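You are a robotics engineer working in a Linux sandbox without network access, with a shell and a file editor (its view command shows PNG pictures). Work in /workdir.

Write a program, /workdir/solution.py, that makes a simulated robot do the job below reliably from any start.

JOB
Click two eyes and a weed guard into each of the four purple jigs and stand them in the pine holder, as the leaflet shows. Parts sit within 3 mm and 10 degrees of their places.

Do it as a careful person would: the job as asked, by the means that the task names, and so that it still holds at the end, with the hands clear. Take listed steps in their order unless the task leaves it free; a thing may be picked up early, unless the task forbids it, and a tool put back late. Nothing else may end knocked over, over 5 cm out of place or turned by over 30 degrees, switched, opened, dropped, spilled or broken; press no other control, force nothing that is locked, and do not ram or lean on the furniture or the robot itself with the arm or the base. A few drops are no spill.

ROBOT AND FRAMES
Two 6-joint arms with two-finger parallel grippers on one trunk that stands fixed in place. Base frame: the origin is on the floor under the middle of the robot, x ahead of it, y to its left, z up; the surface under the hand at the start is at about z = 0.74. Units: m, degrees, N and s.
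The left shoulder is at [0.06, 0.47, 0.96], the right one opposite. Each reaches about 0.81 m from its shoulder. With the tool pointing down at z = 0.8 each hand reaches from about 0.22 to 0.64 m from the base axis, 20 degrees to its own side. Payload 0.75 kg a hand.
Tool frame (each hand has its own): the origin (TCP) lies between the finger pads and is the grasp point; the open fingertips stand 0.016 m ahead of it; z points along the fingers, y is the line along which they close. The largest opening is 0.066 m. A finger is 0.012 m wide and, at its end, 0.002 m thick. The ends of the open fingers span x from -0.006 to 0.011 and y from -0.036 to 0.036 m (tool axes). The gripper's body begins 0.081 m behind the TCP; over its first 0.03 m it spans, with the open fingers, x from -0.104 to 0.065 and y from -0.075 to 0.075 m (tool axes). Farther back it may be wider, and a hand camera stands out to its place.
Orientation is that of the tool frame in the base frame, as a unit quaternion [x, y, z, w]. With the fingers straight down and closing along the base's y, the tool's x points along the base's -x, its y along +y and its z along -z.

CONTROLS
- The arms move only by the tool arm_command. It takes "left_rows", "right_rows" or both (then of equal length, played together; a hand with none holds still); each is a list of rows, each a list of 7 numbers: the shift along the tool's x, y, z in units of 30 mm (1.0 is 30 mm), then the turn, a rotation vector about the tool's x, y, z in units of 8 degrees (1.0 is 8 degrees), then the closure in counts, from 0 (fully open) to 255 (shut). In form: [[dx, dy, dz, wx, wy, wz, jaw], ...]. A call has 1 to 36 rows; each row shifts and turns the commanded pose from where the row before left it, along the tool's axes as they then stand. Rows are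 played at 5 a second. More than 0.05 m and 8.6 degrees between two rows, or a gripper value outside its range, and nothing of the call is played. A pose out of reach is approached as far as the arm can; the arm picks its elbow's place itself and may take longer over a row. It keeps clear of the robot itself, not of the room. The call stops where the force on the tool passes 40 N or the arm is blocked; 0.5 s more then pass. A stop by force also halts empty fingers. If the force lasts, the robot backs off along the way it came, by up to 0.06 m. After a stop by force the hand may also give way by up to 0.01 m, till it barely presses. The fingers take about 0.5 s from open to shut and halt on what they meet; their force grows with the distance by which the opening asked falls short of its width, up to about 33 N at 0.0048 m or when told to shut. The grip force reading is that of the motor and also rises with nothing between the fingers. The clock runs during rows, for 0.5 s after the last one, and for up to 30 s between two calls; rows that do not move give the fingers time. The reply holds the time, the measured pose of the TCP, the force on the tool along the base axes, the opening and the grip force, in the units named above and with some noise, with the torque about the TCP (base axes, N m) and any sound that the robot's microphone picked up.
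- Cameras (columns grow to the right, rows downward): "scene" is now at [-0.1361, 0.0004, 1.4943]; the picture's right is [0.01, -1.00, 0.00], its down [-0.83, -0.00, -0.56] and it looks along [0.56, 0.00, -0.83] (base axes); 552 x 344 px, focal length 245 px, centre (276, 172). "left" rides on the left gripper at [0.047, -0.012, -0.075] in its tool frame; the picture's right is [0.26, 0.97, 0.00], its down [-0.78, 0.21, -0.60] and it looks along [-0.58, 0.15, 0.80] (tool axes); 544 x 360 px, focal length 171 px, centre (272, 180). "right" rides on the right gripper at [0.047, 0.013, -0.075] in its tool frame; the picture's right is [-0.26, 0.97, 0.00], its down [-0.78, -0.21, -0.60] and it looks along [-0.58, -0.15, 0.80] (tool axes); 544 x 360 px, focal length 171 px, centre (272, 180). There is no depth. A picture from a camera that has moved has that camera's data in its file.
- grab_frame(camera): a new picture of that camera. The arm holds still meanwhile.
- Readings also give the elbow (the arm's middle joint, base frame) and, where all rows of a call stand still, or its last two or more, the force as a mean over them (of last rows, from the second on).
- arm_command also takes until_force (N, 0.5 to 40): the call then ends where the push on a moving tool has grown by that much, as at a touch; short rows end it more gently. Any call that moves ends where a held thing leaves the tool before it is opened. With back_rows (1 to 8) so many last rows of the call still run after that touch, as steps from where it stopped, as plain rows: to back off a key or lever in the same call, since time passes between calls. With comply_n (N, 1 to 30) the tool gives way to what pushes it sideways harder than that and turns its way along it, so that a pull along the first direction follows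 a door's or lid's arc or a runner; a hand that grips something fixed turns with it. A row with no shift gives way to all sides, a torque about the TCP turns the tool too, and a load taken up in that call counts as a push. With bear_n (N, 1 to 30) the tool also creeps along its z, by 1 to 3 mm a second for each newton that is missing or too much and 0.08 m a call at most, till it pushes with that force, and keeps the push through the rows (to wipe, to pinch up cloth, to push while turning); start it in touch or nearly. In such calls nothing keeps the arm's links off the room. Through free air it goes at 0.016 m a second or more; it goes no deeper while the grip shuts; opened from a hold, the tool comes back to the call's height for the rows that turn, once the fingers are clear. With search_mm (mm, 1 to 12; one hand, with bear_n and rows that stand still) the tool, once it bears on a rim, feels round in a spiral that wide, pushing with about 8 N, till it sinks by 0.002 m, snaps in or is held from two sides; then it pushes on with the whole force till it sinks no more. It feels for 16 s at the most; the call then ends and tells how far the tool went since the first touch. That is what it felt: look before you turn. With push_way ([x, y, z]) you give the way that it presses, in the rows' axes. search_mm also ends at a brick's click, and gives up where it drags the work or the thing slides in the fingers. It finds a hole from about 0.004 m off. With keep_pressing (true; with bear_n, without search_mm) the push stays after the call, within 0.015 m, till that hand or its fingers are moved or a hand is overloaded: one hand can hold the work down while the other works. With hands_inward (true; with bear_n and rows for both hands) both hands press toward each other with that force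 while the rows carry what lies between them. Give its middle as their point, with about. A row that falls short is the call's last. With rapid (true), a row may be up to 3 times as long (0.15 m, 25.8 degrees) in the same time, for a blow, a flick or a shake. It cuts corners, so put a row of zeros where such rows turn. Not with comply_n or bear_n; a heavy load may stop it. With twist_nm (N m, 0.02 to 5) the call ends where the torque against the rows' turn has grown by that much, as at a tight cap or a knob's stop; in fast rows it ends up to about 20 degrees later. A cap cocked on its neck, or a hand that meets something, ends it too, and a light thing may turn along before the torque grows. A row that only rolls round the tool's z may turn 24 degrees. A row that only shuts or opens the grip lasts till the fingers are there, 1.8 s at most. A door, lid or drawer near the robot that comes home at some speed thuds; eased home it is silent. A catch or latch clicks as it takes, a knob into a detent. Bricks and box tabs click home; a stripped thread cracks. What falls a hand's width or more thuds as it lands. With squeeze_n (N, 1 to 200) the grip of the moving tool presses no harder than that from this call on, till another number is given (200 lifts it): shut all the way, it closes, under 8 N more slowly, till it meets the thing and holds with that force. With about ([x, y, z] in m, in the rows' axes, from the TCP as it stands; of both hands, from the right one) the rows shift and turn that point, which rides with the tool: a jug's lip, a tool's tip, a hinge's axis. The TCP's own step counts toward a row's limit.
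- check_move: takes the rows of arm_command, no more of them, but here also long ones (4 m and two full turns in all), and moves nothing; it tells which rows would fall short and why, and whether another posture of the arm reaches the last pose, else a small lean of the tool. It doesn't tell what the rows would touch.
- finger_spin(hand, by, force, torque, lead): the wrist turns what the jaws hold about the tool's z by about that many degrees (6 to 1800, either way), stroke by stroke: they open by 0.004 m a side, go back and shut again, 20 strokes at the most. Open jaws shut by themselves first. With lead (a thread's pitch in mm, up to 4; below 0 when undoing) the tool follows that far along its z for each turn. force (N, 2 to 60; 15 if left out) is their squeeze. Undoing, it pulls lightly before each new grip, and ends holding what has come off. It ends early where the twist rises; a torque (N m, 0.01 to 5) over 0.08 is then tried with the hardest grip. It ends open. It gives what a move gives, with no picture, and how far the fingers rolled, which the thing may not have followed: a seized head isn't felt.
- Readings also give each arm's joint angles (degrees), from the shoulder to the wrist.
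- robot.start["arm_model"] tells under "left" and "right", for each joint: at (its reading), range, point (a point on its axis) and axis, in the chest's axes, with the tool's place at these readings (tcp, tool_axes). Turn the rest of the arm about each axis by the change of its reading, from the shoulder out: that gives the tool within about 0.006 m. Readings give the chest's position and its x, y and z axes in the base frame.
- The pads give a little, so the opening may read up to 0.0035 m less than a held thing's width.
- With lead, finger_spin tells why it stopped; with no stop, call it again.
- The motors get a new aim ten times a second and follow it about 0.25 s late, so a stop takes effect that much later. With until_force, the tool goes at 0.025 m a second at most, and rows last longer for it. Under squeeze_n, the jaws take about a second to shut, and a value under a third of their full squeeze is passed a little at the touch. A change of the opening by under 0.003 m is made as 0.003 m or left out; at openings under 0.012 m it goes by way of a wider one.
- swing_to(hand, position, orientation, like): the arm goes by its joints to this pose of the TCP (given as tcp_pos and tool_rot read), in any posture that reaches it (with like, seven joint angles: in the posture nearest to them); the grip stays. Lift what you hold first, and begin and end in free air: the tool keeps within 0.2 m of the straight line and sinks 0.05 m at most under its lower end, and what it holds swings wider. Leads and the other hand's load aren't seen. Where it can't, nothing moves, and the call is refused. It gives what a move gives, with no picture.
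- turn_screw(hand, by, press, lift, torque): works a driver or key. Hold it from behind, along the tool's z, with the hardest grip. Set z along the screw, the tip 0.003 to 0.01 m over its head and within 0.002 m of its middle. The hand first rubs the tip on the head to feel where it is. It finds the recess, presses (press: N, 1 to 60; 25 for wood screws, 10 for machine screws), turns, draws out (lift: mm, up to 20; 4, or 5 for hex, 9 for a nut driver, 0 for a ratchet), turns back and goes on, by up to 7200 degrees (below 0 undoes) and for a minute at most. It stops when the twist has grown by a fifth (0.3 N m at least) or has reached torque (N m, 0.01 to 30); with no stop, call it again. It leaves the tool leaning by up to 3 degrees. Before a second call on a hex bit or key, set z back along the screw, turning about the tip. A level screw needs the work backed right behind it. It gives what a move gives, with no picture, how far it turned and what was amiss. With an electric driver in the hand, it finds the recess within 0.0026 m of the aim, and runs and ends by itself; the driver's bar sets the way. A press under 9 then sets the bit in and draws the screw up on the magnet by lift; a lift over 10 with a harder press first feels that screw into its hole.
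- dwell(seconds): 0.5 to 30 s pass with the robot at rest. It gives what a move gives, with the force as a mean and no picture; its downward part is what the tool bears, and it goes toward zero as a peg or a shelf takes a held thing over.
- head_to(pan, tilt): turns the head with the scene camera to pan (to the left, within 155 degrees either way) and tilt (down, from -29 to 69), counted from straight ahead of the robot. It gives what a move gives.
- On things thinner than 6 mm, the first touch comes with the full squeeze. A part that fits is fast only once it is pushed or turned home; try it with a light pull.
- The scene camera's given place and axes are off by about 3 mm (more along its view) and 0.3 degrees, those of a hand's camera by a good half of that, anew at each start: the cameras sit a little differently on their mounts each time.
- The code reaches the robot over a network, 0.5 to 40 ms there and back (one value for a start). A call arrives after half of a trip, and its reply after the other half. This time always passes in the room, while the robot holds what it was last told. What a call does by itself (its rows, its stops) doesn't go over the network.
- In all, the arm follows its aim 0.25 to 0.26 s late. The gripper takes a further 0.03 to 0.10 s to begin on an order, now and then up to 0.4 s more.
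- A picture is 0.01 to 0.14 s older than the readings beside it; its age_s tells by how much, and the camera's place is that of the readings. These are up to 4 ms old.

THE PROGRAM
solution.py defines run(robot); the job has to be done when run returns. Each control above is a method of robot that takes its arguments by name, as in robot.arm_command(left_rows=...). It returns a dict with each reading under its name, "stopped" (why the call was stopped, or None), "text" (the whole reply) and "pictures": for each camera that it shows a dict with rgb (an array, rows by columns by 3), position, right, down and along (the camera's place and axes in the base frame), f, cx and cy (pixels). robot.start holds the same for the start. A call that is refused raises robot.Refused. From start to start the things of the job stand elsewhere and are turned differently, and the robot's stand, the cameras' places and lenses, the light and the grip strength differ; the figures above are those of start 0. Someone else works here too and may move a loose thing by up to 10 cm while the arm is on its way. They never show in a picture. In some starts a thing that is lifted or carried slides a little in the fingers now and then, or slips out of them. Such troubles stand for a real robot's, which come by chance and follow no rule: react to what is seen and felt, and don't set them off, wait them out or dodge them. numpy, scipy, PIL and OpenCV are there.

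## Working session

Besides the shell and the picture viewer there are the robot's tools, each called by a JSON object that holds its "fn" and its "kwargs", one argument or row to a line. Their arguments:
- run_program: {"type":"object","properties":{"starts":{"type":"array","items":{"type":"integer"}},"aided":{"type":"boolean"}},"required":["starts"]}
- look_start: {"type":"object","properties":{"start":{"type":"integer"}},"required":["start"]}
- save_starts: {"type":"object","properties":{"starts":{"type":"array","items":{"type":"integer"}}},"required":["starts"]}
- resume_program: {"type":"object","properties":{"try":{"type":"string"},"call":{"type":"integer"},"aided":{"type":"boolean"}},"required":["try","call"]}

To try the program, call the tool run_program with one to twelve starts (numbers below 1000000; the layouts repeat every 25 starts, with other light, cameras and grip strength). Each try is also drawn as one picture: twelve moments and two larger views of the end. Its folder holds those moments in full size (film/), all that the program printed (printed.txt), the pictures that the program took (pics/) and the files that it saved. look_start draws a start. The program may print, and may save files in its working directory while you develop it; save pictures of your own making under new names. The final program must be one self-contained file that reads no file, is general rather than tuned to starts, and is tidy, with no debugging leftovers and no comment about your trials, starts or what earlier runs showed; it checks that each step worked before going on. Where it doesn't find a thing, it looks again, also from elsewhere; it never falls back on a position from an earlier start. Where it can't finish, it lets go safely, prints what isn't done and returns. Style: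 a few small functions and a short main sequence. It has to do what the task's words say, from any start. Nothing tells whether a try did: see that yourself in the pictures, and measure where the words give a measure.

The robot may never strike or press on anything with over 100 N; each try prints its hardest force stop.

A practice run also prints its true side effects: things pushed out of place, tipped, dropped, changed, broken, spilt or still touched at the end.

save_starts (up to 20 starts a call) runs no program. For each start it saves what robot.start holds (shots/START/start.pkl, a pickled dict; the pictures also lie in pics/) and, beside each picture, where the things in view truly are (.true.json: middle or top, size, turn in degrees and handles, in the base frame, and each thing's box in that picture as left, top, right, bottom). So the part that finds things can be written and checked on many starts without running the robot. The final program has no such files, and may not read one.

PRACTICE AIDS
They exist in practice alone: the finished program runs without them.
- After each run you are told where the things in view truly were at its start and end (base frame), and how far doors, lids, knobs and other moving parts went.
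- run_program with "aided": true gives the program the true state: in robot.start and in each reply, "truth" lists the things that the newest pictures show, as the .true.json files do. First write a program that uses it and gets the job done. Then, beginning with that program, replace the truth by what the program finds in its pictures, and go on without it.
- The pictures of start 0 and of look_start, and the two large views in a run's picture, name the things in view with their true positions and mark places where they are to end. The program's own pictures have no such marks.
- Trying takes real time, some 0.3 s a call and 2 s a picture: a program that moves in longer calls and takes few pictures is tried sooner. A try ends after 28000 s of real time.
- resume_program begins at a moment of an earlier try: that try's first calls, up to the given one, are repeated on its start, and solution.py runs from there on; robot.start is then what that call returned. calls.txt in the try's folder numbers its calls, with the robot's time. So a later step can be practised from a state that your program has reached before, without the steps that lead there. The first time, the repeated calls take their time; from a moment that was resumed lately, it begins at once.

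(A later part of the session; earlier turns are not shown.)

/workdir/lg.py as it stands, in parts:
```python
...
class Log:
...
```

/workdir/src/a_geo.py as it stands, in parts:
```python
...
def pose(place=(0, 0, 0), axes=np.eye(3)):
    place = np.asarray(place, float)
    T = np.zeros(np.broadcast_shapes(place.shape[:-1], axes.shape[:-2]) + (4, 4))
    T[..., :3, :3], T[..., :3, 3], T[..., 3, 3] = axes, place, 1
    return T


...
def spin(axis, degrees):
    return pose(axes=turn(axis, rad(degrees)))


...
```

{"fn": "run_program", "kwargs": {
  "starts": [55,57,71,72,56,63,60,65,53,58,66,47],
  "aided": true
}}

```text
start 55: the program ran to its end; ended at 2235 s after 1615 calls; force stops 0; side effects: none; picture: runs/028_start55/film.png
truly, at the start (base frame, m): pine jig holder middle [0.582, 0.08, 0.756], turned -169.0 degrees; musky jig middle [0.534, 0.373, 0.764], turned -67.0 degrees; musky jig middle [0.576, 0.384, 0.764], turned -72.0 degrees; musky jig middle [0.621, 0.407, 0.764], turned -65.0 degrees; musky jig middle [0.663, 0.417, 0.764], turned -70.0 degrees; stem eye middle [0.482, -0.135, 0.763], turned -75.0 degrees; stem eye middle [0.535, -0.12, 0.763], turned -75.0 degrees; long weed guard middle [0.6, -0.096, 0.785], turned -75.0 degrees; stem eye middle [0.492, -0.173, 0.763], turned -75.0 degrees; stem eye middle [0.545, -0.159, 0.763], turned -75.0 degrees; long weed guard middle [0.612, -0.138, 0.785], turned -75.0 degrees; stem eye middle [0.503, -0.212, 0.763], turned -75.0 degrees; stem eye middle [0.556, -0.197, 0.763], turned -75.0 degrees; long weed guard middle [0.624, -0.18, 0.785], turned -75.0 degrees; stem eye middle [0.514, -0.25, 0.763], turned -75.0 degrees; long weed guard middle [0.636, -0.223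, 0.785], turned -75.0 degrees
truly, at the end (base frame, m): pine jig holder middle [0.582, 0.08, 0.756], turned -169.0 degrees; musky jig middle [0.686, 0.093, 0.779], turned -80.0 degrees; musky jig middle [0.619, 0.079, 0.779], turned -79.0 degrees; musky jig middle [0.549, 0.066, 0.779], turned -79.0 degrees; musky jig middle [0.481, 0.053, 0.779], turned -79.0 degrees; stem eye middle [0.456, -0.103, 0.757], turned -91.0 degrees; stem eye middle [0.671, 0.126, 0.771], turned -80.0 degrees; long weed guard middle [0.685, 0.098, 0.795], turned -146.0 degrees; stem eye middle [0.604, 0.111, 0.771], turned -79.0 degrees; long weed guard middle [0.618, 0.083, 0.795], turned -158.0 degrees; stem eye middle [0.533, 0.098, 0.771], turned -79.0 degrees; long weed guard middle [0.548, 0.071, 0.795], turned -145.0 degrees; stem eye middle [0.528, -0.065, 0.745], turned 168.0 degrees; stem eye middle [0.465, 0.085, 0.771], turned -79.0 degrees; long weed guard middle [0.48, 0.057, 0.795], turned -143.0 degrees; jig board middle [0.59, 0.396, 0.747], turned -69.0 degrees
EXC in take_over:right 101 Trouble('the hand does not get to its mark')
Trying again: the hand does not get to its mark
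EXC in fetch_part:right,eye 182 Trouble('the right arm cannot reach that far')
Trying again: the right arm cannot reach that far
Trying again: the right arm cannot reach that far
EXC in fit:right,right eye 285 Trouble('the hand does not get to its mark')
Trying again: the hand does not get to its mark
EXC in fetch_part:right,guard 670 Trouble('the hand does not get to its mark')
Trying again: the hand does not get to its mark
4 jigs stand in the holder
calls 1615

start 57: the program ran to its end; ended at 1629 s after 1189 calls; force stops 0; side effects: none; picture: runs/028_start57/film.png
truly, at the start (base frame, m): pine jig holder middle [0.525, -0.017, 0.756], turned -167.0 degrees; musky jig middle [0.43, 0.292, 0.764], turned -99.0 degrees; musky jig middle [0.472, 0.28, 0.764], turned -104.0 degrees; musky jig middle [0.521, 0.275, 0.764], turned -97.0 degrees; musky jig middle [0.563, 0.262, 0.764], turned -102.0 degrees; stem eye middle [0.442, -0.216, 0.763], turned -83.0 degrees; long weed guard middle [0.566, -0.195, 0.785], turned -83.0 degrees; stem eye middle [0.447, -0.255, 0.763], turned -83.0 degrees; stem eye middle [0.452, -0.295, 0.763], turned -83.0 degrees; stem eye middle [0.507, -0.288, 0.763], turned -83.0 degrees; stem eye middle [0.457, -0.335, 0.763], turned -83.0 degrees; stem eye middle [0.511, -0.328, 0.763], turned -83.0 degrees; jig board middle [0.49, 0.282, 0.747], turned -101.0 degrees; eye and guard board middle [0.514, -0.267, 0.752], turned -83.0 degrees
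truly, at the end (base frame, m): pine jig holder middle [0.525, -0.017, 0.756], turned -167.0 degrees; musky jig middle [0.629, 0.001, 0.779], turned -77.0 degrees; musky jig middle [0.561, -0.017, 0.779], turned -77.0 degrees; musky jig middle [0.494, -0.032, 0.779], turned -77.0 degrees; musky jig middle [0.425, -0.049, 0.779], turned -77.0 degrees; stem eye middle [0.613, 0.032, 0.771], turned -77.0 degrees; long weed guard middle [0.628, 0.005, 0.795], turned -140.0 degrees; stem eye middle [0.562, 0.019, 0.771], turned -77.0 degrees; stem eye middle [0.544, 0.015, 0.771], turned -77.0 degrees; long weed guard middle [0.559, -0.012, 0.795], turned -141.0 degrees; stem eye middle [0.495, 0.003, 0.771], turned -76.0 degrees; stem eye middle [0.477, 0.0, 0.771], turned -77.0 degrees; long weed guard middle [0.492, -0.027, 0.795], turned -141.0 degrees; stem eye middle [0.427, -0.013, 0.771], turned -77.0 degrees; long weed guard middle [0.424, -0.044, 0.795], turned -139.0 degrees; jig board middle [0.49, 0.282, 0.747], turned -101.0 degrees
4 jigs stand in the holder
calls 1189

start 71: the program ran to its end; ended at 1865 s after 1308 calls; force stops 0; side effects: none; picture: runs/028_start71/film.png
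truly, at the start (base frame, m): pine jig holder middle [0.534, 0.051, 0.756], turned -23.0 degrees; musky jig middle [0.488, 0.387, 0.764], turned -107.0 degrees; musky jig middle [0.527, 0.369, 0.764], turned -112.0 degrees; musky jig middle [0.576, 0.358, 0.764], turned -105.0 degrees; musky jig middle [0.615, 0.339, 0.764], turned -110.0 degrees; stem eye middle [0.481, -0.138, 0.763], turned -95.0 degrees; stem eye middle [0.536, -0.142, 0.763], turned -95.0 degrees; stem eye middle [0.478, -0.178, 0.763], turned -95.0 degrees; stem eye middle [0.533, -0.182, 0.763], turned -95.0 degrees; stem eye middle [0.475, -0.218, 0.763], turned -95.0 degrees; stem eye middle [0.53, -0.222, 0.763], turned -95.0 degrees; long weed guard middle [0.6, -0.229, 0.785], turned -95.0 degrees; stem eye middle [0.472, -0.257, 0.763], turned -95.0 degrees; stem eye middle [0.527, -0.262, 0.763], turned -95.0 degrees; long weed guard middle [0.596, -0.273, 0.785], turned -95.0 degrees; eye and guard board middle [0.542, -0.203, 0.752], turned -95.0 degrees
truly, at the end (base frame, m): pine jig holder middle [0.534, 0.051, 0.756], turned -23.0 degrees; musky jig middle [0.633, 0.017, 0.779], turned 68.0 degrees; musky jig middle [0.568, 0.044, 0.779], turned 66.0 degrees; musky jig middle [0.506, 0.071, 0.779], turned 67.0 degrees; musky jig middle [0.44, 0.099, 0.779], turned 67.0 degrees; stem eye middle [0.612, -0.012, 0.771], turned 68.0 degrees; long weed guard middle [0.631, 0.012, 0.795], turned -15.0 degrees; long weed guard middle [0.566, 0.04, 0.795], turned 1.0 degrees; stem eye middle [0.499, 0.078, 0.769], turned 71.0 degrees; long weed guard middle [0.504, 0.067, 0.795], turned 3.0 degrees; stem eye middle [0.417, 0.032, 0.746], turned 65.0 degrees; long weed guard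 middle [0.438, 0.095, 0.795], turned 2.0 degrees; jig board middle [0.545, 0.369, 0.747], turned -109.0 degrees; towel tray middle [0.535, -0.657, 0.751], turned -90.0 degrees; eye and guard board middle [0.54, -0.204, 0.752], turned -94.0 degrees
4 jigs stand in the holder
calls 1308

start 72: the program ran to its end; ended at 2317 s after 1717 calls; force stops 0; side effects: wj jig4 on the floor; wj eye a4 on the floor; wj eye b4 on the floor; wj guard4 is still touched; picture: runs/028_start72/film.png
truly, at the start (base frame, m): pine jig holder middle [0.531, 0.029, 0.756], turned -18.0 degrees; musky jig middle [0.501, 0.269, 0.764], turned -77.0 degrees; musky jig middle [0.545, 0.272, 0.764], turned -82.0 degrees; musky jig middle [0.593, 0.286, 0.764], turned -75.0 degrees; musky jig middle [0.636, 0.29, 0.764], turned -80.0 degrees; stem eye middle [0.478, -0.21, 0.763], turned -78.0 degrees; long weed guard middle [0.599, -0.179, 0.785], turned -78.0 degrees; stem eye middle [0.486, -0.249, 0.763], turned -78.0 degrees; long weed guard middle [0.608, -0.222, 0.785], turned -78.0 degrees; stem eye middle [0.494, -0.288, 0.763], turned -78.0 degrees; long weed guard middle [0.617, -0.265, 0.785], turned -78.0 degrees; stem eye middle [0.502, -0.327, 0.763], turned -78.0 degrees; long weed guard middle [0.626, -0.308, 0.785], turned -78.0 degrees; eye and guard board middle [0.554, -0.255, 0.752], turned -78.0 degrees; jig board middle [0.561, 0.281, 0.747], turned -79.0 degrees
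truly, at the end (base frame, m): pine jig holder middle [0.531, 0.029, 0.756], turned -18.0 degrees; musky jig middle [0.633, 0.003, 0.779], turned 72.0 degrees; musky jig middle [0.566, 0.024, 0.779], turned 72.0 degrees; musky jig middle [0.433, 0.07, 0.779], turned 75.0 degrees; musky jig middle [0.454, -0.062, 0.011], turned 58.0 degrees; long weed guard middle [0.632, -0.001, 0.795], turned 7.0 degrees; stem eye middle [0.443, 0.064, 0.769], turned 137.0 degrees; long weed guard middle [0.565, 0.019, 0.795], turned 25.0 degrees; stem eye middle [0.52, -0.06, 0.744], turned 88.0 degrees; stem eye middle [0.433, 0.035, 0.771], turned 75.0 degrees; long weed guard middle [0.432, 0.066, 0.795], turned -25.0 degrees; stem eye middle [0.437, -0.093, 0.019], turned -2.0 degrees; long weed guard middle [0.425, -0.47, 1.032], turned -88.0 degrees; jig board middle [0.561, 0.281, 0.747], turned -79.0 degrees; eye and guard board middle [0.551, -0.257, 0.752], turned -79.0 degrees; towel tray middle [0.535, -0.707, 0.751], turned -90.0 degrees
EXC in take_over:right 257 Trouble('the hand does not get to its mark')
Trying again: the hand does not get to its mark
EXC in fit:right,guard 818 Trouble('the guard does not click in')
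Trying again: the guard does not click in
EXC in take_over:left 915 Trouble('a thing is not where it was expected')
Trying again: a thing is not where it was expected
EXC in take_over:left 1317 Trouble('a thing is not where it was expected')
Trying again: a thing is not where it was expected
EXC in fit:right,guard 1701 Trouble('the left arm was stopped: stopped in row 33 (left hand): the held thing left the tool; the commanded pose is now the measured one')
Trying again: the left arm was stopped: stopped in row 33 (left hand): the held thing left the tool; the commanded pose is now the measured one
EXC in fetch_jig: 1705 Trouble('no loose jig is in sight')
Trying again: no loose jig is in sight
EXC in fetch_jig: 1707 Trouble('no loose jig is in sight')
Trying again: no loose jig is in sight
EXC in fetch_jig: 1709 Trouble('no loose jig is in sight')
Trying again: no loose jig is in sight
EXC in fetch_jig: 1711 Trouble('no loose jig is in sight')
Trying again: no loose jig is in sight
EXC in fetch_jig: 1713 Trouble('no loose jig is in sight')
Trying again: no loose jig is in sight
EXC in fetch_jig: 1715 Trouble('no loose jig is in sight')
Trying again: no loose jig is in sight
EXC in fetch_jig: 1717 Trouble('no loose jig is in sight')
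Trying again: no loose jig is in sight
3 jigs stand in the holder
calls 1717

start 56: the program ran to its end; ended at 1533 s after 1033 calls; force stops 0; side effects: wj jig4 is still touched; picture: runs/028_start56/film.png
truly, at the start (base frame, m): pine jig holder middle [0.611, 0.048, 0.756], turned 77.0 degrees; musky jig middle [0.473, 0.377, 0.764], turned -112.0 degrees; musky jig middle [0.51, 0.355, 0.764], turned -117.0 degrees; musky jig middle [0.558, 0.339, 0.764], turned -110.0 degrees; musky jig middle [0.595, 0.317, 0.764], turned -115.0 degrees; stem eye middle [0.466, -0.233, 0.763], turned -84.0 degrees; long weed guard middle [0.59, -0.215, 0.785], turned -84.0 degrees; stem eye middle [0.471, -0.273, 0.763], turned -84.0 degrees; stem eye middle [0.525, -0.268, 0.763], turned -84.0 degrees; stem eye middle [0.475, -0.313, 0.763], turned -84.0 degrees; stem eye middle [0.529, -0.307, 0.763], turned -84.0 degrees; stem eye middle [0.479, -0.353, 0.763], turned -84.0 degrees; stem eye middle [0.534, -0.347, 0.763], turned -84.0 degrees; eye and guard board middle [0.537, -0.286, 0.752], turned -84.0 degrees; jig board middle [0.528, 0.353, 0.747], turned -114.0 degrees
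truly, at the end (base frame, m): pine jig holder middle [0.611, 0.048, 0.756], turned 77.0 degrees; musky jig middle [0.627, 0.152, 0.779], turned 167.0 degrees; musky jig middle [0.528, 0.038, 0.951], turned -105.0 degrees; stem eye middle [0.541, 0.087, 0.745], turned 109.0 degrees; long weed guard middle [0.631, 0.151, 0.795], turned 102.0 degrees; stem eye middle [0.524, 0.05, 0.985], turned 85.0 degrees; eye and guard board middle [0.535, -0.287, 0.752], turned -84.0 degrees; jig leaflet middle [0.829, -0.01, 0.873], turned -88.0 degrees; jig board middle [0.528, 0.353, 0.747], turned -114.0 degrees
EXC in fit:right,right eye 738 Trouble('the right arm was stopped: stopped in row 3 (right hand): the held thing left the tool; the commanded pose is now the measured one')
Trying again: the right arm was stopped: stopped in row 3 (right hand): the held thing left the tool; the commanded pose is now the measured one
EXC in fetch_part:right,eye 1033 ValueError('min() iterable argument is empty')
Traceback (most recent call last):
  File "solution.py", line 1324, in run
    try: _run0(robot)
         ~~~~~^^^^^^^
  File "solution.py", line 1276, in run
    advance(rig)
    ~~~~~~~^^^^^
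  File "solution.py", line 1242, in advance
    assemble(rig, hand.load)
    ~~~~~~~~^^^^^^^^^^^^^^^^
  File "solution.py", line 1229, in assemble
    fetch_part(rig, rig.right, place.split()[-1])
    ~~~~~~~~~~^^^^^^^^^^^^^^^^^^^^^^^^^^^^^^^^^^^
  File "solution.py", line 1316, in g
    try: return f(*a,**k)
                ~^^^^^^^^
  File "solution.py", line 988, in fetch_part
    key = min(rig.stock[name])
ValueError: min() iterable argument is empty

calls 1033

start 63: the program ran to its end; ended at 1621 s after 1154 calls; force stops 0; side effects: none; picture: runs/028_start63/film.png
truly, at the start (base frame, m): pine jig holder middle [0.52, 0.021, 0.756], turned 150.0 degrees; musky jig middle [0.476, 0.337, 0.764], turned -79.0 degrees; musky jig middle [0.519, 0.338, 0.764], turned -84.0 degrees; musky jig middle [0.568, 0.351, 0.764], turned -77.0 degrees; musky jig middle [0.611, 0.352, 0.764], turned -82.0 degrees; stem eye middle [0.421, -0.202, 0.763], turned -83.0 degrees; stem eye middle [0.475, -0.196, 0.763], turned -83.0 degrees; stem eye middle [0.426, -0.242, 0.763], turned -83.0 degrees; stem eye middle [0.48, -0.236, 0.763], turned -83.0 degrees; stem eye middle [0.43, -0.282, 0.763], turned -83.0 degrees; stem eye middle [0.485, -0.275, 0.763], turned -83.0 degrees; long weed guard middle [0.555, -0.269, 0.785], turned -83.0 degrees; stem eye middle [0.435, -0.321, 0.763], turned -83.0 degrees; stem eye middle [0.489, -0.315, 0.763], turned -83.0 degrees; long weed guard middle [0.56, -0.313, 0.785], turned -83.0 degrees; eye and guard board middle [0.492, -0.254, 0.752], turned -83.0 degrees
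truly, at the end (base frame, m): pine jig holder middle [0.52, 0.021, 0.756], turned 150.0 degrees; musky jig middle [0.548, -0.001, 0.779], turned -120.0 degrees; musky jig middle [0.607, -0.038, 0.779], turned -120.0 degrees; musky jig middle [0.486, 0.035, 0.779], turned -119.0 degrees; musky jig middle [0.426, 0.068, 0.779], turned -120.0 degrees; long weed guard middle [0.55, 0.003, 0.795], turned 175.0 degrees; stem eye middle [0.632, -0.013, 0.771], turned -120.0 degrees; long weed guard middle [0.609, -0.034, 0.795], turned -167.0 degrees; stem eye middle [0.495, 0.07, 0.771], turned -119.0 degrees; long weed guard middle [0.488, 0.039, 0.795], turned -162.0 degrees; stem eye middle [0.451, 0.093, 0.771], turned -120.0 degrees; stem eye middle [0.435, 0.102, 0.771], turned -120.0 degrees; long weed guard middle [0.429, 0.072, 0.795], turned -157.0 degrees; jig board middle [0.536, 0.347, 0.747], turned -81.0 degrees; eye and guard board middle [0.49, -0.256, 0.752], turned -83.0 degrees; towel tray middle [0.535, -0.707, 0.751], turned -90.0 degrees
4 jigs stand in the holder
calls 1154

start 60: the program ran to its end; ended at 1192 s after 759 calls; force stops 0; side effects: wj eye a2 is still touched; wj guard2 is still touched; picture: runs/028_start60/film.png
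truly, at the start (base frame, m): pine jig holder middle [0.526, 0.011, 0.756], turned 126.0 degrees; musky jig middle [0.51, 0.395, 0.764], turned -88.0 degrees; musky jig middle [0.553, 0.391, 0.764], turned -93.0 degrees; musky jig middle [0.603, 0.396, 0.764], turned -86.0 degrees; musky jig middle [0.646, 0.392, 0.764], turned -91.0 degrees; stem eye middle [0.435, -0.203, 0.763], turned -92.0 degrees; stem eye middle [0.49, -0.206, 0.763], turned -92.0 degrees; long weed guard middle [0.56, -0.202, 0.785], turned -92.0 degrees; stem eye middle [0.433, -0.243, 0.763], turned -92.0 degrees; stem eye middle [0.488, -0.246, 0.763], turned -92.0 degrees; long weed guard middle [0.558, -0.246, 0.785], turned -92.0 degrees; stem eye middle [0.432, -0.283, 0.763], turned -92.0 degrees; stem eye middle [0.487, -0.286, 0.763], turned -92.0 degrees; long weed guard middle [0.557, -0.29, 0.785], turned -92.0 degrees; stem eye middle [0.43, -0.323, 0.763], turned -92.0 degrees; stem eye middle [0.485, -0.325, 0.763], turned -92.0 degrees
truly, at the end (base frame, m): pine jig holder middle [0.526, 0.011, 0.756], turned 126.0 degrees; musky jig middle [0.582, -0.079, 0.779], turned -144.0 degrees; musky jig middle [0.466, -0.032, 0.757], turned -42.0 degrees; musky jig middle [0.603, 0.396, 0.764], turned -86.0 degrees; musky jig middle [0.646, 0.392, 0.764], turned -91.0 degrees; stem eye middle [0.615, -0.066, 0.771], turned -144.0 degrees; stem eye middle [0.604, -0.051, 0.771], turned -144.0 degrees; long weed guard middle [0.586, -0.076, 0.795], turned 163.0 degrees; stem eye middle [0.427, 0.469, 1.022], turned -48.0 degrees; stem eye middle [0.439, -0.011, 0.747], turned 30.0 degrees; long weed guard middle [0.428, -0.469, 1.035], turned -71.0 degrees; stem eye middle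 [0.432, -0.284, 0.763], turned -92.0 degrees; stem eye middle [0.487, -0.286, 0.763], turned -92.0 degrees; long weed guard middle [0.557, -0.29, 0.785], turned -92.0 degrees; stem eye middle [0.43, -0.324, 0.763], turned -92.0 degrees; stem eye middle [0.485, -0.326, 0.763], turned -92.0 degrees
EXC in fit:right,guard 266 Trouble('the right arm was stopped: stopped in row 4 (left hand): the held thing left the tool; the commanded pose is now the measured one')
Trying again: the right arm was stopped: stopped in row 4 (left hand): the held thing left the tool; the commanded pose is now the measured one
EXC in fit:right,guard 677 Trouble('a thing is not where it was expected')
Trying again: a thing is not where it was expected
EXC in fit:right,guard 685 Trouble('a thing is not where it was expected')
Trying again: a thing is not where it was expected
EXC in fit:right,guard 693 Trouble('a thing is not where it was expected')
Trying again: a thing is not where it was expected
EXC in fit:right,guard 701 Trouble('a thing is not where it was expected')
Trying again: a thing is not where it was expected
EXC in fit:right,guard 709 Trouble('a thing is not where it was expected')
Trying again: a thing is not where it was expected
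EXC in fit:right,guard 717 Trouble('a thing is not where it was expected')
Trying again: a thing is not where it was expected
EXC in fit:right,guard 725 Trouble('a thing is not where it was expected')
Trying again: a thing is not where it was expected
EXC in fit:right,guard 733 Trouble('a thing is not where it was expected')
Trying again: a thing is not where it was expected
EXC in fit:right,guard 741 Trouble('a thing is not where it was expected')
Trying again: a thing is not where it was expected
EXC in fit:right,guard 749 Trouble('a thing is not where it was expected')
Trying again: a thing is not where it was expected
EXC in fit:right,guard 757 Trouble('a thing is not where it was expected')
Trying again: a thing is not where it was expected
1 jigs stand in the holder
calls 759

start 65: the program ran to its end; ended at 1849 s after 1337 calls; force stops 0; side effects: none; picture: runs/028_start65/film.png
truly, at the start (base frame, m): pine jig holder middle [0.581, 0.031, 0.756], turned -99.0 degrees; musky jig middle [0.471, 0.338, 0.764], turned -101.0 degrees; musky jig middle [0.512, 0.324, 0.764], turned -106.0 degrees; musky jig middle [0.561, 0.317, 0.764], turned -99.0 degrees; musky jig middle [0.603, 0.303, 0.764], turned -104.0 degrees; stem eye middle [0.463, -0.193, 0.763], turned -94.0 degrees; stem eye middle [0.517, -0.197, 0.763], turned -94.0 degrees; long weed guard middle [0.588, -0.195, 0.785], turned -94.0 degrees; stem eye middle [0.46, -0.233, 0.763], turned -94.0 degrees; stem eye middle [0.515, -0.237, 0.763], turned -94.0 degrees; long weed guard middle [0.585, -0.239, 0.785], turned -94.0 degrees; stem eye middle [0.458, -0.273, 0.763], turned -94.0 degrees; long weed guard middle [0.582, -0.283, 0.785], turned -94.0 degrees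; stem eye middle [0.455, -0.313, 0.763], turned -94.0 degrees; long weed guard middle [0.579, -0.327, 0.785], turned -94.0 degrees; eye and guard board middle [0.524, -0.257, 0.752], turned -94.0 degrees
truly, at the end (base frame, m): pine jig holder middle [0.581, 0.031, 0.756], turned -99.0 degrees; musky jig middle [0.581, -0.005, 0.779], turned -9.0 degrees; musky jig middle [0.605, 0.134, 0.779], turned -9.0 degrees; musky jig middle [0.593, 0.066, 0.779], turned -9.0 degrees; musky jig middle [0.57, -0.074, 0.779], turned -8.0 degrees; stem eye middle [0.548, 0.01, 0.771], turned -9.0 degrees; stem eye middle [0.545, -0.008, 0.771], turned -9.0 degrees; long weed guard middle [0.576, -0.004, 0.795], turned -75.0 degrees; stem eye middle [0.558, 0.062, 0.771], turned -9.0 degrees; long weed guard middle [0.588, 0.066, 0.795], turned -76.0 degrees; stem eye middle [0.537, -0.06, 0.771], turned -8.0 degrees; stem eye middle [0.534, -0.078, 0.771], turned -8.0 degrees; long weed guard middle [0.565, -0.074, 0.795], turned -52.0 degrees; jig board middle [0.53, 0.325, 0.747], turned -103.0 degrees; eye and guard board middle [0.52, -0.261, 0.752], turned -95.0 degrees; towel tray middle [0.535, -0.707, 0.751], turned -90.0 degrees
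4 jigs stand in the holder
calls 1337

start 53: the program ran to its end; ended at 1722 s after 1256 calls; force stops 0; side effects: none; picture: runs/028_start53/film.png
truly, at the start (base frame, m): pine jig holder middle [0.477, 0.034, 0.756], turned 42.0 degrees; musky jig middle [0.412, 0.337, 0.764], turned -80.0 degrees; musky jig middle [0.455, 0.338, 0.764], turned -85.0 degrees; musky jig middle [0.504, 0.35, 0.764], turned -78.0 degrees; musky jig middle [0.548, 0.351, 0.764], turned -83.0 degrees; stem eye middle [0.423, -0.181, 0.763], turned -111.0 degrees; stem eye middle [0.475, -0.201, 0.763], turned -111.0 degrees; long weed guard middle [0.542, -0.221, 0.785], turned -111.0 degrees; stem eye middle [0.409, -0.218, 0.763], turned -111.0 degrees; stem eye middle [0.46, -0.238, 0.763], turned -111.0 degrees; long weed guard middle [0.526, -0.262, 0.785], turned -111.0 degrees; stem eye middle [0.394, -0.255, 0.763], turned -111.0 degrees; stem eye middle [0.445, -0.275, 0.763], turned -111.0 degrees; long weed guard middle [0.51, -0.303, 0.785], turned -111.0 degrees; stem eye middle [0.379, -0.292, 0.763], turned -111.0 degrees; stem eye middle [0.431, -0.313, 0.763], turned -111.0 degrees
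truly, at the end (base frame, m): pine jig holder middle [0.477, 0.034, 0.756], turned 42.0 degrees; musky jig middle [0.497, 0.063, 0.779], turned 132.0 degrees; musky jig middle [0.55, 0.11, 0.779], turned 132.0 degrees; musky jig middle [0.446, 0.015, 0.779], turned 131.0 degrees; musky jig middle [0.394, -0.032, 0.779], turned 130.0 degrees; stem eye middle [0.513, 0.032, 0.771], turned 132.0 degrees; long weed guard middle [0.5, 0.06, 0.795], turned 107.0 degrees; stem eye middle [0.462, -0.017, 0.771], turned 131.0 degrees; stem eye middle [0.476, -0.005, 0.771], turned 131.0 degrees; long weed guard middle [0.449, 0.012, 0.795], turned 88.0 degrees; stem eye middle [0.41, -0.064, 0.771], turned 130.0 degrees; long weed guard middle [0.397, -0.035, 0.795], turned 93.0 degrees; jig board middle [0.472, 0.346, 0.747], turned -82.0 degrees; eye and guard board middle [0.461, -0.261, 0.752], turned -112.0 degrees; towel tray middle [0.485, -0.707, 0.751], turned -90.0 degrees
4 jigs stand in the holder
calls 1256

start 58: the program ran to its end; ended at 2387 s after 1741 calls; force stops 0; side effects: none; picture: runs/028_start58/film.png
truly, at the start (base frame, m): pine jig holder middle [0.536, 0.112, 0.756], turned 78.0 degrees; musky jig middle [0.374, 0.438, 0.764], turned -99.0 degrees; musky jig middle [0.416, 0.425, 0.764], turned -104.0 degrees; musky jig middle [0.466, 0.42, 0.764], turned -97.0 degrees; musky jig middle [0.507, 0.407, 0.764], turned -102.0 degrees; stem eye middle [0.374, -0.122, 0.763], turned -87.0 degrees; stem eye middle [0.429, -0.12, 0.763], turned -87.0 degrees; long weed guard middle [0.498, -0.11, 0.785], turned -87.0 degrees; stem eye middle [0.376, -0.162, 0.763], turned -87.0 degrees; stem eye middle [0.431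, -0.159, 0.763], turned -87.0 degrees; long weed guard middle [0.5, -0.154, 0.785], turned -87.0 degrees; stem eye middle [0.378, -0.202, 0.763], turned -87.0 degrees; stem eye middle [0.433, -0.199, 0.763], turned -87.0 degrees; long weed guard middle [0.503, -0.198, 0.785], turned -87.0 degrees; stem eye middle [0.38, -0.242, 0.763], turned -87.0 degrees; stem eye middle [0.435, -0.239, 0.763], turned -87.0 degrees
truly, at the end (base frame, m): pine jig holder middle [0.536, 0.112, 0.756], turned 78.0 degrees; musky jig middle [0.506, 0.01, 0.779], turned 168.0 degrees; musky jig middle [0.539, 0.148, 0.779], turned 168.0 degrees; musky jig middle [0.524, 0.08, 0.779], turned 168.0 degrees; musky jig middle [0.551, 0.216, 0.779], turned 168.0 degrees; stem eye middle [0.538, -0.006, 0.771], turned 168.0 degrees; stem eye middle [0.571, 0.132, 0.771], turned 168.0 degrees; stem eye middle [0.575, 0.15, 0.771], turned 168.0 degrees; long weed guard middle [0.544, 0.147, 0.795], turned 126.0 degrees; stem eye middle [0.582, 0.2, 0.771], turned 168.0 degrees; long weed guard middle [0.555, 0.215, 0.795], turned 127.0 degrees; jig board middle [0.434, 0.427, 0.747], turned -101.0 degrees; towel tray middle [0.485, -0.607, 0.751], turned -90.0 degrees; eye and guard board middle [0.437, -0.18, 0.752], turned -87.0 degrees
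EXC in take_over:right 81 Trouble('the right arm cannot reach that far')
Trying again: the right arm cannot reach that far
EXC in fit:right,left eye 938 Trouble('the hand does not get to its mark')
Trying again: the hand does not get to its mark
EXC in fit:right,guard 1160 Trouble('the hand does not get to its mark')
Trying again: the hand does not get to its mark
EXC in take_over:right 1238 Trouble('the hand does not get to its mark')
Trying again: the hand does not get to its mark
4 jigs stand in the holder
calls 1741

start 66: the program ran to its end; ended at 1551 s after 1113 calls; force stops 0; side effects: none; picture: runs/028_start66/film.png
truly, at the start (base frame, m): pine jig holder middle [0.384, 0.069, 0.756], turned -58.0 degrees; musky jig middle [0.327, 0.377, 0.764], turned -83.0 degrees; musky jig middle [0.37, 0.376, 0.764], turned -88.0 degrees; musky jig middle [0.42, 0.385, 0.764], turned -81.0 degrees; musky jig middle [0.463, 0.384, 0.764], turned -86.0 degrees; stem eye middle [0.311, -0.174, 0.763], turned -94.0 degrees; stem eye middle [0.366, -0.178, 0.763], turned -94.0 degrees; long weed guard middle [0.436, -0.176, 0.785], turned -94.0 degrees; stem eye middle [0.309, -0.214, 0.763], turned -94.0 degrees; stem eye middle [0.364, -0.218, 0.763], turned -94.0 degrees; long weed guard middle [0.433, -0.22, 0.785], turned -94.0 degrees; stem eye middle [0.306, -0.254, 0.763], turned -94.0 degrees; stem eye middle [0.361, -0.258, 0.763], turned -94.0 degrees; long weed guard middle [0.431, -0.264, 0.785], turned -94.0 degrees; stem eye middle [0.304, -0.294, 0.763], turned -94.0 degrees; stem eye middle [0.358, -0.298, 0.763], turned -94.0 degrees
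truly, at the end (base frame, m): pine jig holder middle [0.384, 0.069, 0.756], turned -58.0 degrees; musky jig middle [0.443, -0.019, 0.779], turned 31.0 degrees; musky jig middle [0.334, 0.161, 0.779], turned 31.0 degrees; musky jig middle [0.408, 0.041, 0.779], turned 31.0 degrees; musky jig middle [0.37, 0.102, 0.779], turned 32.0 degrees; stem eye middle [0.31, 0.135, 0.771], turned 31.0 degrees; long weed guard middle [0.33, 0.159, 0.795], turned -9.0 degrees; stem eye middle [0.374, 0.032, 0.771], turned 31.0 degrees; long weed guard middle [0.404, 0.039, 0.795], turned 14.0 degrees; stem eye middle [0.336, 0.091, 0.771], turned 32.0 degrees; long weed guard middle [0.366, 0.099, 0.795], turned 16.0 degrees; jig board middle [0.387, 0.383, 0.747], turned -85.0 degrees; towel tray middle [0.385, -0.657, 0.751], turned -90.0 degrees; eye and guard board middle [0.372, -0.238, 0.752], turned -94.0 degrees
4 jigs stand in the holder
calls 1113

start 47: the program ran to its end; ended at 2573 s after 1780 calls; force stops 1, the hardest at 40 N; side effects: wj eye a4 is still touched; wj guard4 is still touched; picture: runs/028_start47/film.png
truly, at the start (base frame, m): pine jig holder middle [0.531, 0.029, 0.756], turned -18.0 degrees; musky jig middle [0.501, 0.269, 0.764], turned -77.0 degrees; musky jig middle [0.545, 0.272, 0.764], turned -82.0 degrees; musky jig middle [0.593, 0.286, 0.764], turned -75.0 degrees; musky jig middle [0.636, 0.29, 0.764], turned -80.0 degrees; stem eye middle [0.478, -0.21, 0.763], turned -78.0 degrees; long weed guard middle [0.599, -0.179, 0.785], turned -78.0 degrees; stem eye middle [0.486, -0.249, 0.763], turned -78.0 degrees; long weed guard middle [0.608, -0.222, 0.785], turned -78.0 degrees; stem eye middle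 [0.494, -0.288, 0.763], turned -78.0 degrees; long weed guard middle [0.617, -0.265, 0.785], turned -78.0 degrees; long weed guard middle [0.626, -0.308, 0.785], turned -78.0 degrees; eye and guard board middle [0.554, -0.255, 0.752], turned -78.0 degrees
truly, at the end (base frame, m): pine jig holder middle [0.531, 0.029, 0.756], turned -18.0 degrees; musky jig middle [0.634, 0.002, 0.779], turned 72.0 degrees; musky jig middle [0.567, 0.021, 0.779], turned 72.0 degrees; musky jig middle [0.499, 0.045, 0.779], turned 71.0 degrees; musky jig middle [0.46, -0.082, 0.757], turned -46.0 degrees; stem eye middle [0.614, -0.028, 0.771], turned 72.0 degrees; long weed guard middle [0.632, -0.003, 0.795], turned 51.0 degrees; stem eye middle [0.547, -0.008, 0.772], turned 72.0 degrees; stem eye middle [0.564, -0.014, 0.772], turned 72.0 degrees; long weed guard middle [0.565, 0.017, 0.794], turned 6.0 degrees; stem eye middle [0.43, 0.471, 1.027], turned -69.0 degrees; long weed guard middle [0.428, -0.468, 1.035], turned -111.0 degrees; jig board middle [0.561, 0.281, 0.747], turned -79.0 degrees; eye and guard board middle [0.553, -0.256, 0.752], turned -78.0 degrees; towel tray middle [0.535, -0.707, 0.751], turned -90.0 degrees
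EXC in stand:right 301 Trouble('the right arm cannot reach that far')
Trying again: the right arm cannot reach that far
Trying again: the right arm was stopped: stopped in row 4 (right hand): the force on the tool passed its limit at 40 N (the readings are from after the stop); the commanded pose is now the measured one
EXC in stand:right 310 Trouble('the right arm cannot reach that far')
Trying again: the right arm cannot reach that far
EXC in stand:right 317 Trouble('the right arm cannot reach that far')
Trying again: the right arm cannot reach that far
EXC in stand:right 322 Trouble('the right arm cannot reach that far')
Trying again: the right arm cannot reach that far
EXC in check_berth:right 357 Trouble('a thing is not where it was expected')
Trying again: a thing is not where it was expected
EXC in check_berth:right 364 Trouble('a thing is not where it was expected')
Trying again: a thing is not where it was expected
EXC in check_berth:left 952 Trouble('the jig does not stand right')
Trying again: the jig does not stand right
EXC in fit:right,guard 1520 Trouble('the hand does not get to its mark')
Trying again: the hand does not get to its mark
EXC in fit:right,guard 1727 Trouble('the guard does not click in')
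Trying again: the guard does not click in
EXC in fit:right,guard 1759 Trouble('the hand does not get to its mark')
Trying again: the hand does not get to its mark
EXC in fit:right,guard 1778 Trouble('a thing is not where it was expected')
Trying again: a thing is not where it was expected
3 jigs stand in the holder
calls 1780
```

```bash
cd /workdir && cat > stray.py <<'E'
from lg import *
def things(e):
    t=e['r'].get('truth') or []
    return t['things'] if isinstance(t,dict) else t
if __name__=='__main__':
  for r in sys.argv[1:]:
    l=Log(r); first=None; seen=[]; board=None; out=[]
    for n,e in l.calls.items():
        if n>2200: break
        T=things(e)
        for t in T:
            if 'guard board' in t['name'] and board is None: board=pose(t['centre'])@spin(Z,t['yaw'])
        for t in T:
            c=np.array(t['centre'])
            if t['name'] in('stem eye','long weed guard') and (c[2]<.7615 or (t['name']=='stem eye' and .7655<c[2]<.7702)) and not any(norm(c-s)<.01 for s in seen):
                seen.append(c); out.append('%d %s %s %s tilt%s'%(n,e['tag'],t['name'][-5:],c*1e3,t.get('tilt')))
    print(r,'|'.join(out[:6]))
E
python stray.py 028_start{55,57,71,72,56,63,60,65,53,58,66,47} 027_start{25,28,29,35,38,46}
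```

```text
028_start55 64 fit:right,left eye m eye [ 456. -101.  757.] tilt180|1291 take_over:right m eye [528. -65. 745.] tilt180
028_start57 
028_start71 686 take_over:right m eye [499.  78. 769.] tilt180|1017 fit:right,left eye m eye [417.  32. 746.] tilt90
028_start72 458 take_over:right m eye [441.  64. 769.] tilt180|1057 fit:right,left eye m eye [520. -60. 744.] tilt49|1699 fit:right,guard m eye [242. -92.  28.] tilt80|1700 fit:right,guard m eye [437. -93.  19.] tilt50
028_start56 736 fit:right,right eye m eye [542.  88. 746.] tilt174
028_start63 
028_start60 264 fit:right,guard m eye [ 487. -110.  759.] tilt50|264 fit:right,guard m eye [495. -99. 747.] tilt130|319 fetch_jig: m eye [ 487. -110.  769.] tilt50|664 fit:right,guard m eye [439. -11. 747.] tilt129
028_start65 
028_start53 
028_start58 
028_start66 
028_start47 1775 fit:right,guard m eye [434. -50. 746.] tilt162
027_start25 
027_start28 
027_start29 
027_start35 
027_start38 
027_start46 
```

```bash
cd /workdir && for s in 55 57 71 72 56 63 60 65 53 58 66 47; do python sm.py 028_start$s > /tmp/s$s.txt; done; grep -v "fetch_part\|fetch_jig" /tmp/s71.txt | cut -c1-210
```

```text
028_start71
5 put_back:left al4 sc0.87 in0.82  width 22.50
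36 fit:right,left eye al3 sc0.72 in0.73 d37 l-5.0 f26* probe 0.88 [ 1.8 -0.7  0.1]
62 take_over:right al0 sc9.00 in9.00  
62 put_back:right al8 sc0.80 in0.79  width 7.40
94 take_over:left al0 sc9.00 in9.00  
94 put_back:left al8 sc0.80 in0.79  width 22.50
142 fit:right,right eye al6 sc0.73 in0.63 d22 l-2.6 f20* probe 0.76 [ 1.1  0.3 -0.9]
195 fit:right,guard al8 sc0.70 in0.65 d33 l-1.8 f12* probe 0.70 [ 0.4  0.6 -0.3]
234 take_over:right al0 sc9.00 in9.00  
234 put_back:right al4 sc0.83 in0.79  width 7.10
255 take_over:left al0 sc9.00 in9.00  
255 put_back:left al7 sc0.75 in0.73  width 4.80
284 stand:left al4 sc0.41 in0.80  down [ 0.2 -1.2  0.4]
301 check_berth:left al0 sc0.74 in9.00  view 0.85 0.74 [ 0.4 -0.3 -0.8] view 0.87 0.92 [ 0.5 -0.8 -0.3] stands [1.2 0.2 0.6 0.7 1.3 0.5]
309 put_back:left al4 sc0.90 in0.86  width 22.50
349 fit:right,left eye al5 sc0.73 in0.67 d25 l-2.8 f17* probe 0.79 [ 1.1 -0.8 -3.5]
377 take_over:right al0 sc9.00 in9.00  
377 put_back:right al6 sc0.83 in0.80  width 7.40
403 take_over:left al0 sc9.00 in9.00  
403 put_back:left al7 sc0.79 in0.75  width 22.50
446 fit:right,right eye al5 sc0.77 in0.73 d29 l-1.0 f25* probe 0.90 [1.2 0.3 0.2]
495 fit:right,guard al13 sc0.67 in0.72 d12 l6.7 f15|d12 l5.8 f17|d24 l0.5 f16* probe 0.67 [-0.2  0.3 -0.1]
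551 take_over:right al0 sc9.00 in9.00  
551 put_back:right al3 sc0.80 in0.84  width 7.10
567 take_over:left al0 sc9.00 in9.00  
567 put_back:left al6 sc0.67 in0.74  width 4.60
593 stand:left al3 sc0.81 in0.79  down [0.7 0.5 0.2]
607 check_berth:left al0 sc0.80 in9.00  view 0.80 0.84 [ 0.2 -0.2 -0.9] view 0.88 0.91 [ 0.8  0.  -0.5] stands [0.7 1.4 0.5 0.3 0.2 0.2]
614 put_back:left al3 sc0.90 in0.82  width 22.50
646 fit:right,left eye al7 sc0.60 in0.61 d45 l-8.3 f22* regain 0.61 0.73 [3.7 2.5] probe 0.79 [ 1.4 -1.1 -3. ] 681:['heard: pop']
684 take_over:right al0 sc9.00 in9.00  
684 put_back:right al6 sc0.72 in0.69  686:['heard: thud'] width 7.40
707 take_over:left al0 sc9.00 in9.00  
707 put_back:left al6 sc0.21 in0.59  width 22.50 regain 0.59 0.59 [1.5 1.4]
747 fit:right,right eye al3 sc0.32 in0.53 d37 l-3.8 f22* regain 0.53 0.56 [ 0.3 32.7] probe 0.84 [ 1.3  0.1 -1.8]
797 fit:right,guard al6 sc0.27 in0.57 d40 l-1.1 f16* regain 0.57 0.58 [1.1 0.9] probe 0.70 [ 0.9  0.6 -1.3]
832 take_over:right al0 sc9.00 in9.00  
832 put_back:right al4 sc0.20 in0.61  regain 0.61 0.62 [0.3 3.2] width 7.10
854 take_over:left al0 sc9.00 in9.00  
854 put_back:left al6 sc0.13 in0.51  width 4.40 regain 0.51 0.57 [1.9 2.4]
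879 stand:left al3 sc0.15 in0.60  regain 0.60 0.61 [1.  1.4] down [ 1.  -1.4  1.9]
893 check_berth:left al0 sc0.27 in9.00  view 0.74 0.85 [ 0.1 -0.1 -1. ] view 0.66 0.66 [-0.2 -0.7 -0.7] stands [ 0.4 -1.9  0.6  0.1 -1.5  2. ]
900 put_back:left al5 sc0.79 in0.86  width 22.80
937 fit:right,left eye al10 sc0.69 in0.73 d61 l0.5 f37|d57 l1.8 f39|d37 l-4.4 f25* probe 0.79 [2.5 0.9 1.9] probe 0.88 [2.7 0.1 2.6] probe 0.86 [ 0.4 -1.2 -1.4] 1016:['heard: pop'] 1017:['heard: thud']
1019 take_over:right al0 sc9.00 in9.00  
1019 put_back:right al4 sc0.12 in0.57  width 7.10 regain 0.57 0.59 [0.7 0.8]
1038 take_over:left al0 sc9.00 in9.00  
1038 put_back:left al5 sc0.09 in0.54  regain 0.54 0.61 [ 0.4 22.8] width 22.50
1062 take_over:right al0 sc9.00 in9.00  
1062 put_back:right al8 sc0.72 in0.73  width 7.40
1093 take_over:left al0 sc9.00 in9.00  
1093 put_back:left al5 sc0.23 in0.61  width 22.50 regain 0.61 0.62 [1.6 2. ]
1133 fit:right,right eye al5 sc0.23 in0.53 d25 l-2.4 f19* regain 0.53 0.53 [2.5 5.6] probe 0.79 [ 1.5 -0.2 -4.2]
1190 fit:right,guard al7 sc0.27 in0.58 d25 l-1.1 f10* regain 0.58 0.61 [0.9 7.6] probe 0.67 [ 0.8  0.2 -1.1]
1224 take_over:right al0 sc9.00 in9.00  
1224 put_back:right al6 sc0.79 in0.65  width 7.10
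1252 take_over:left al0 sc9.00 in9.00  
1252 put_back:left al7 sc0.62 in0.66  width 4.60
1279 stand:left al6 sc0.82 in0.63  down [ 0.5 -0.7 -0. ]
1302 check_berth:left al0 sc0.70 in9.00  view 0.70 0.91 [ 0.  -0.1 -1. ] view 0.81 0.82 [ 0.6  0.2 -0.8] stands [ 0.6 -0.2  0.7  0.4 -0.3  0.1]
```

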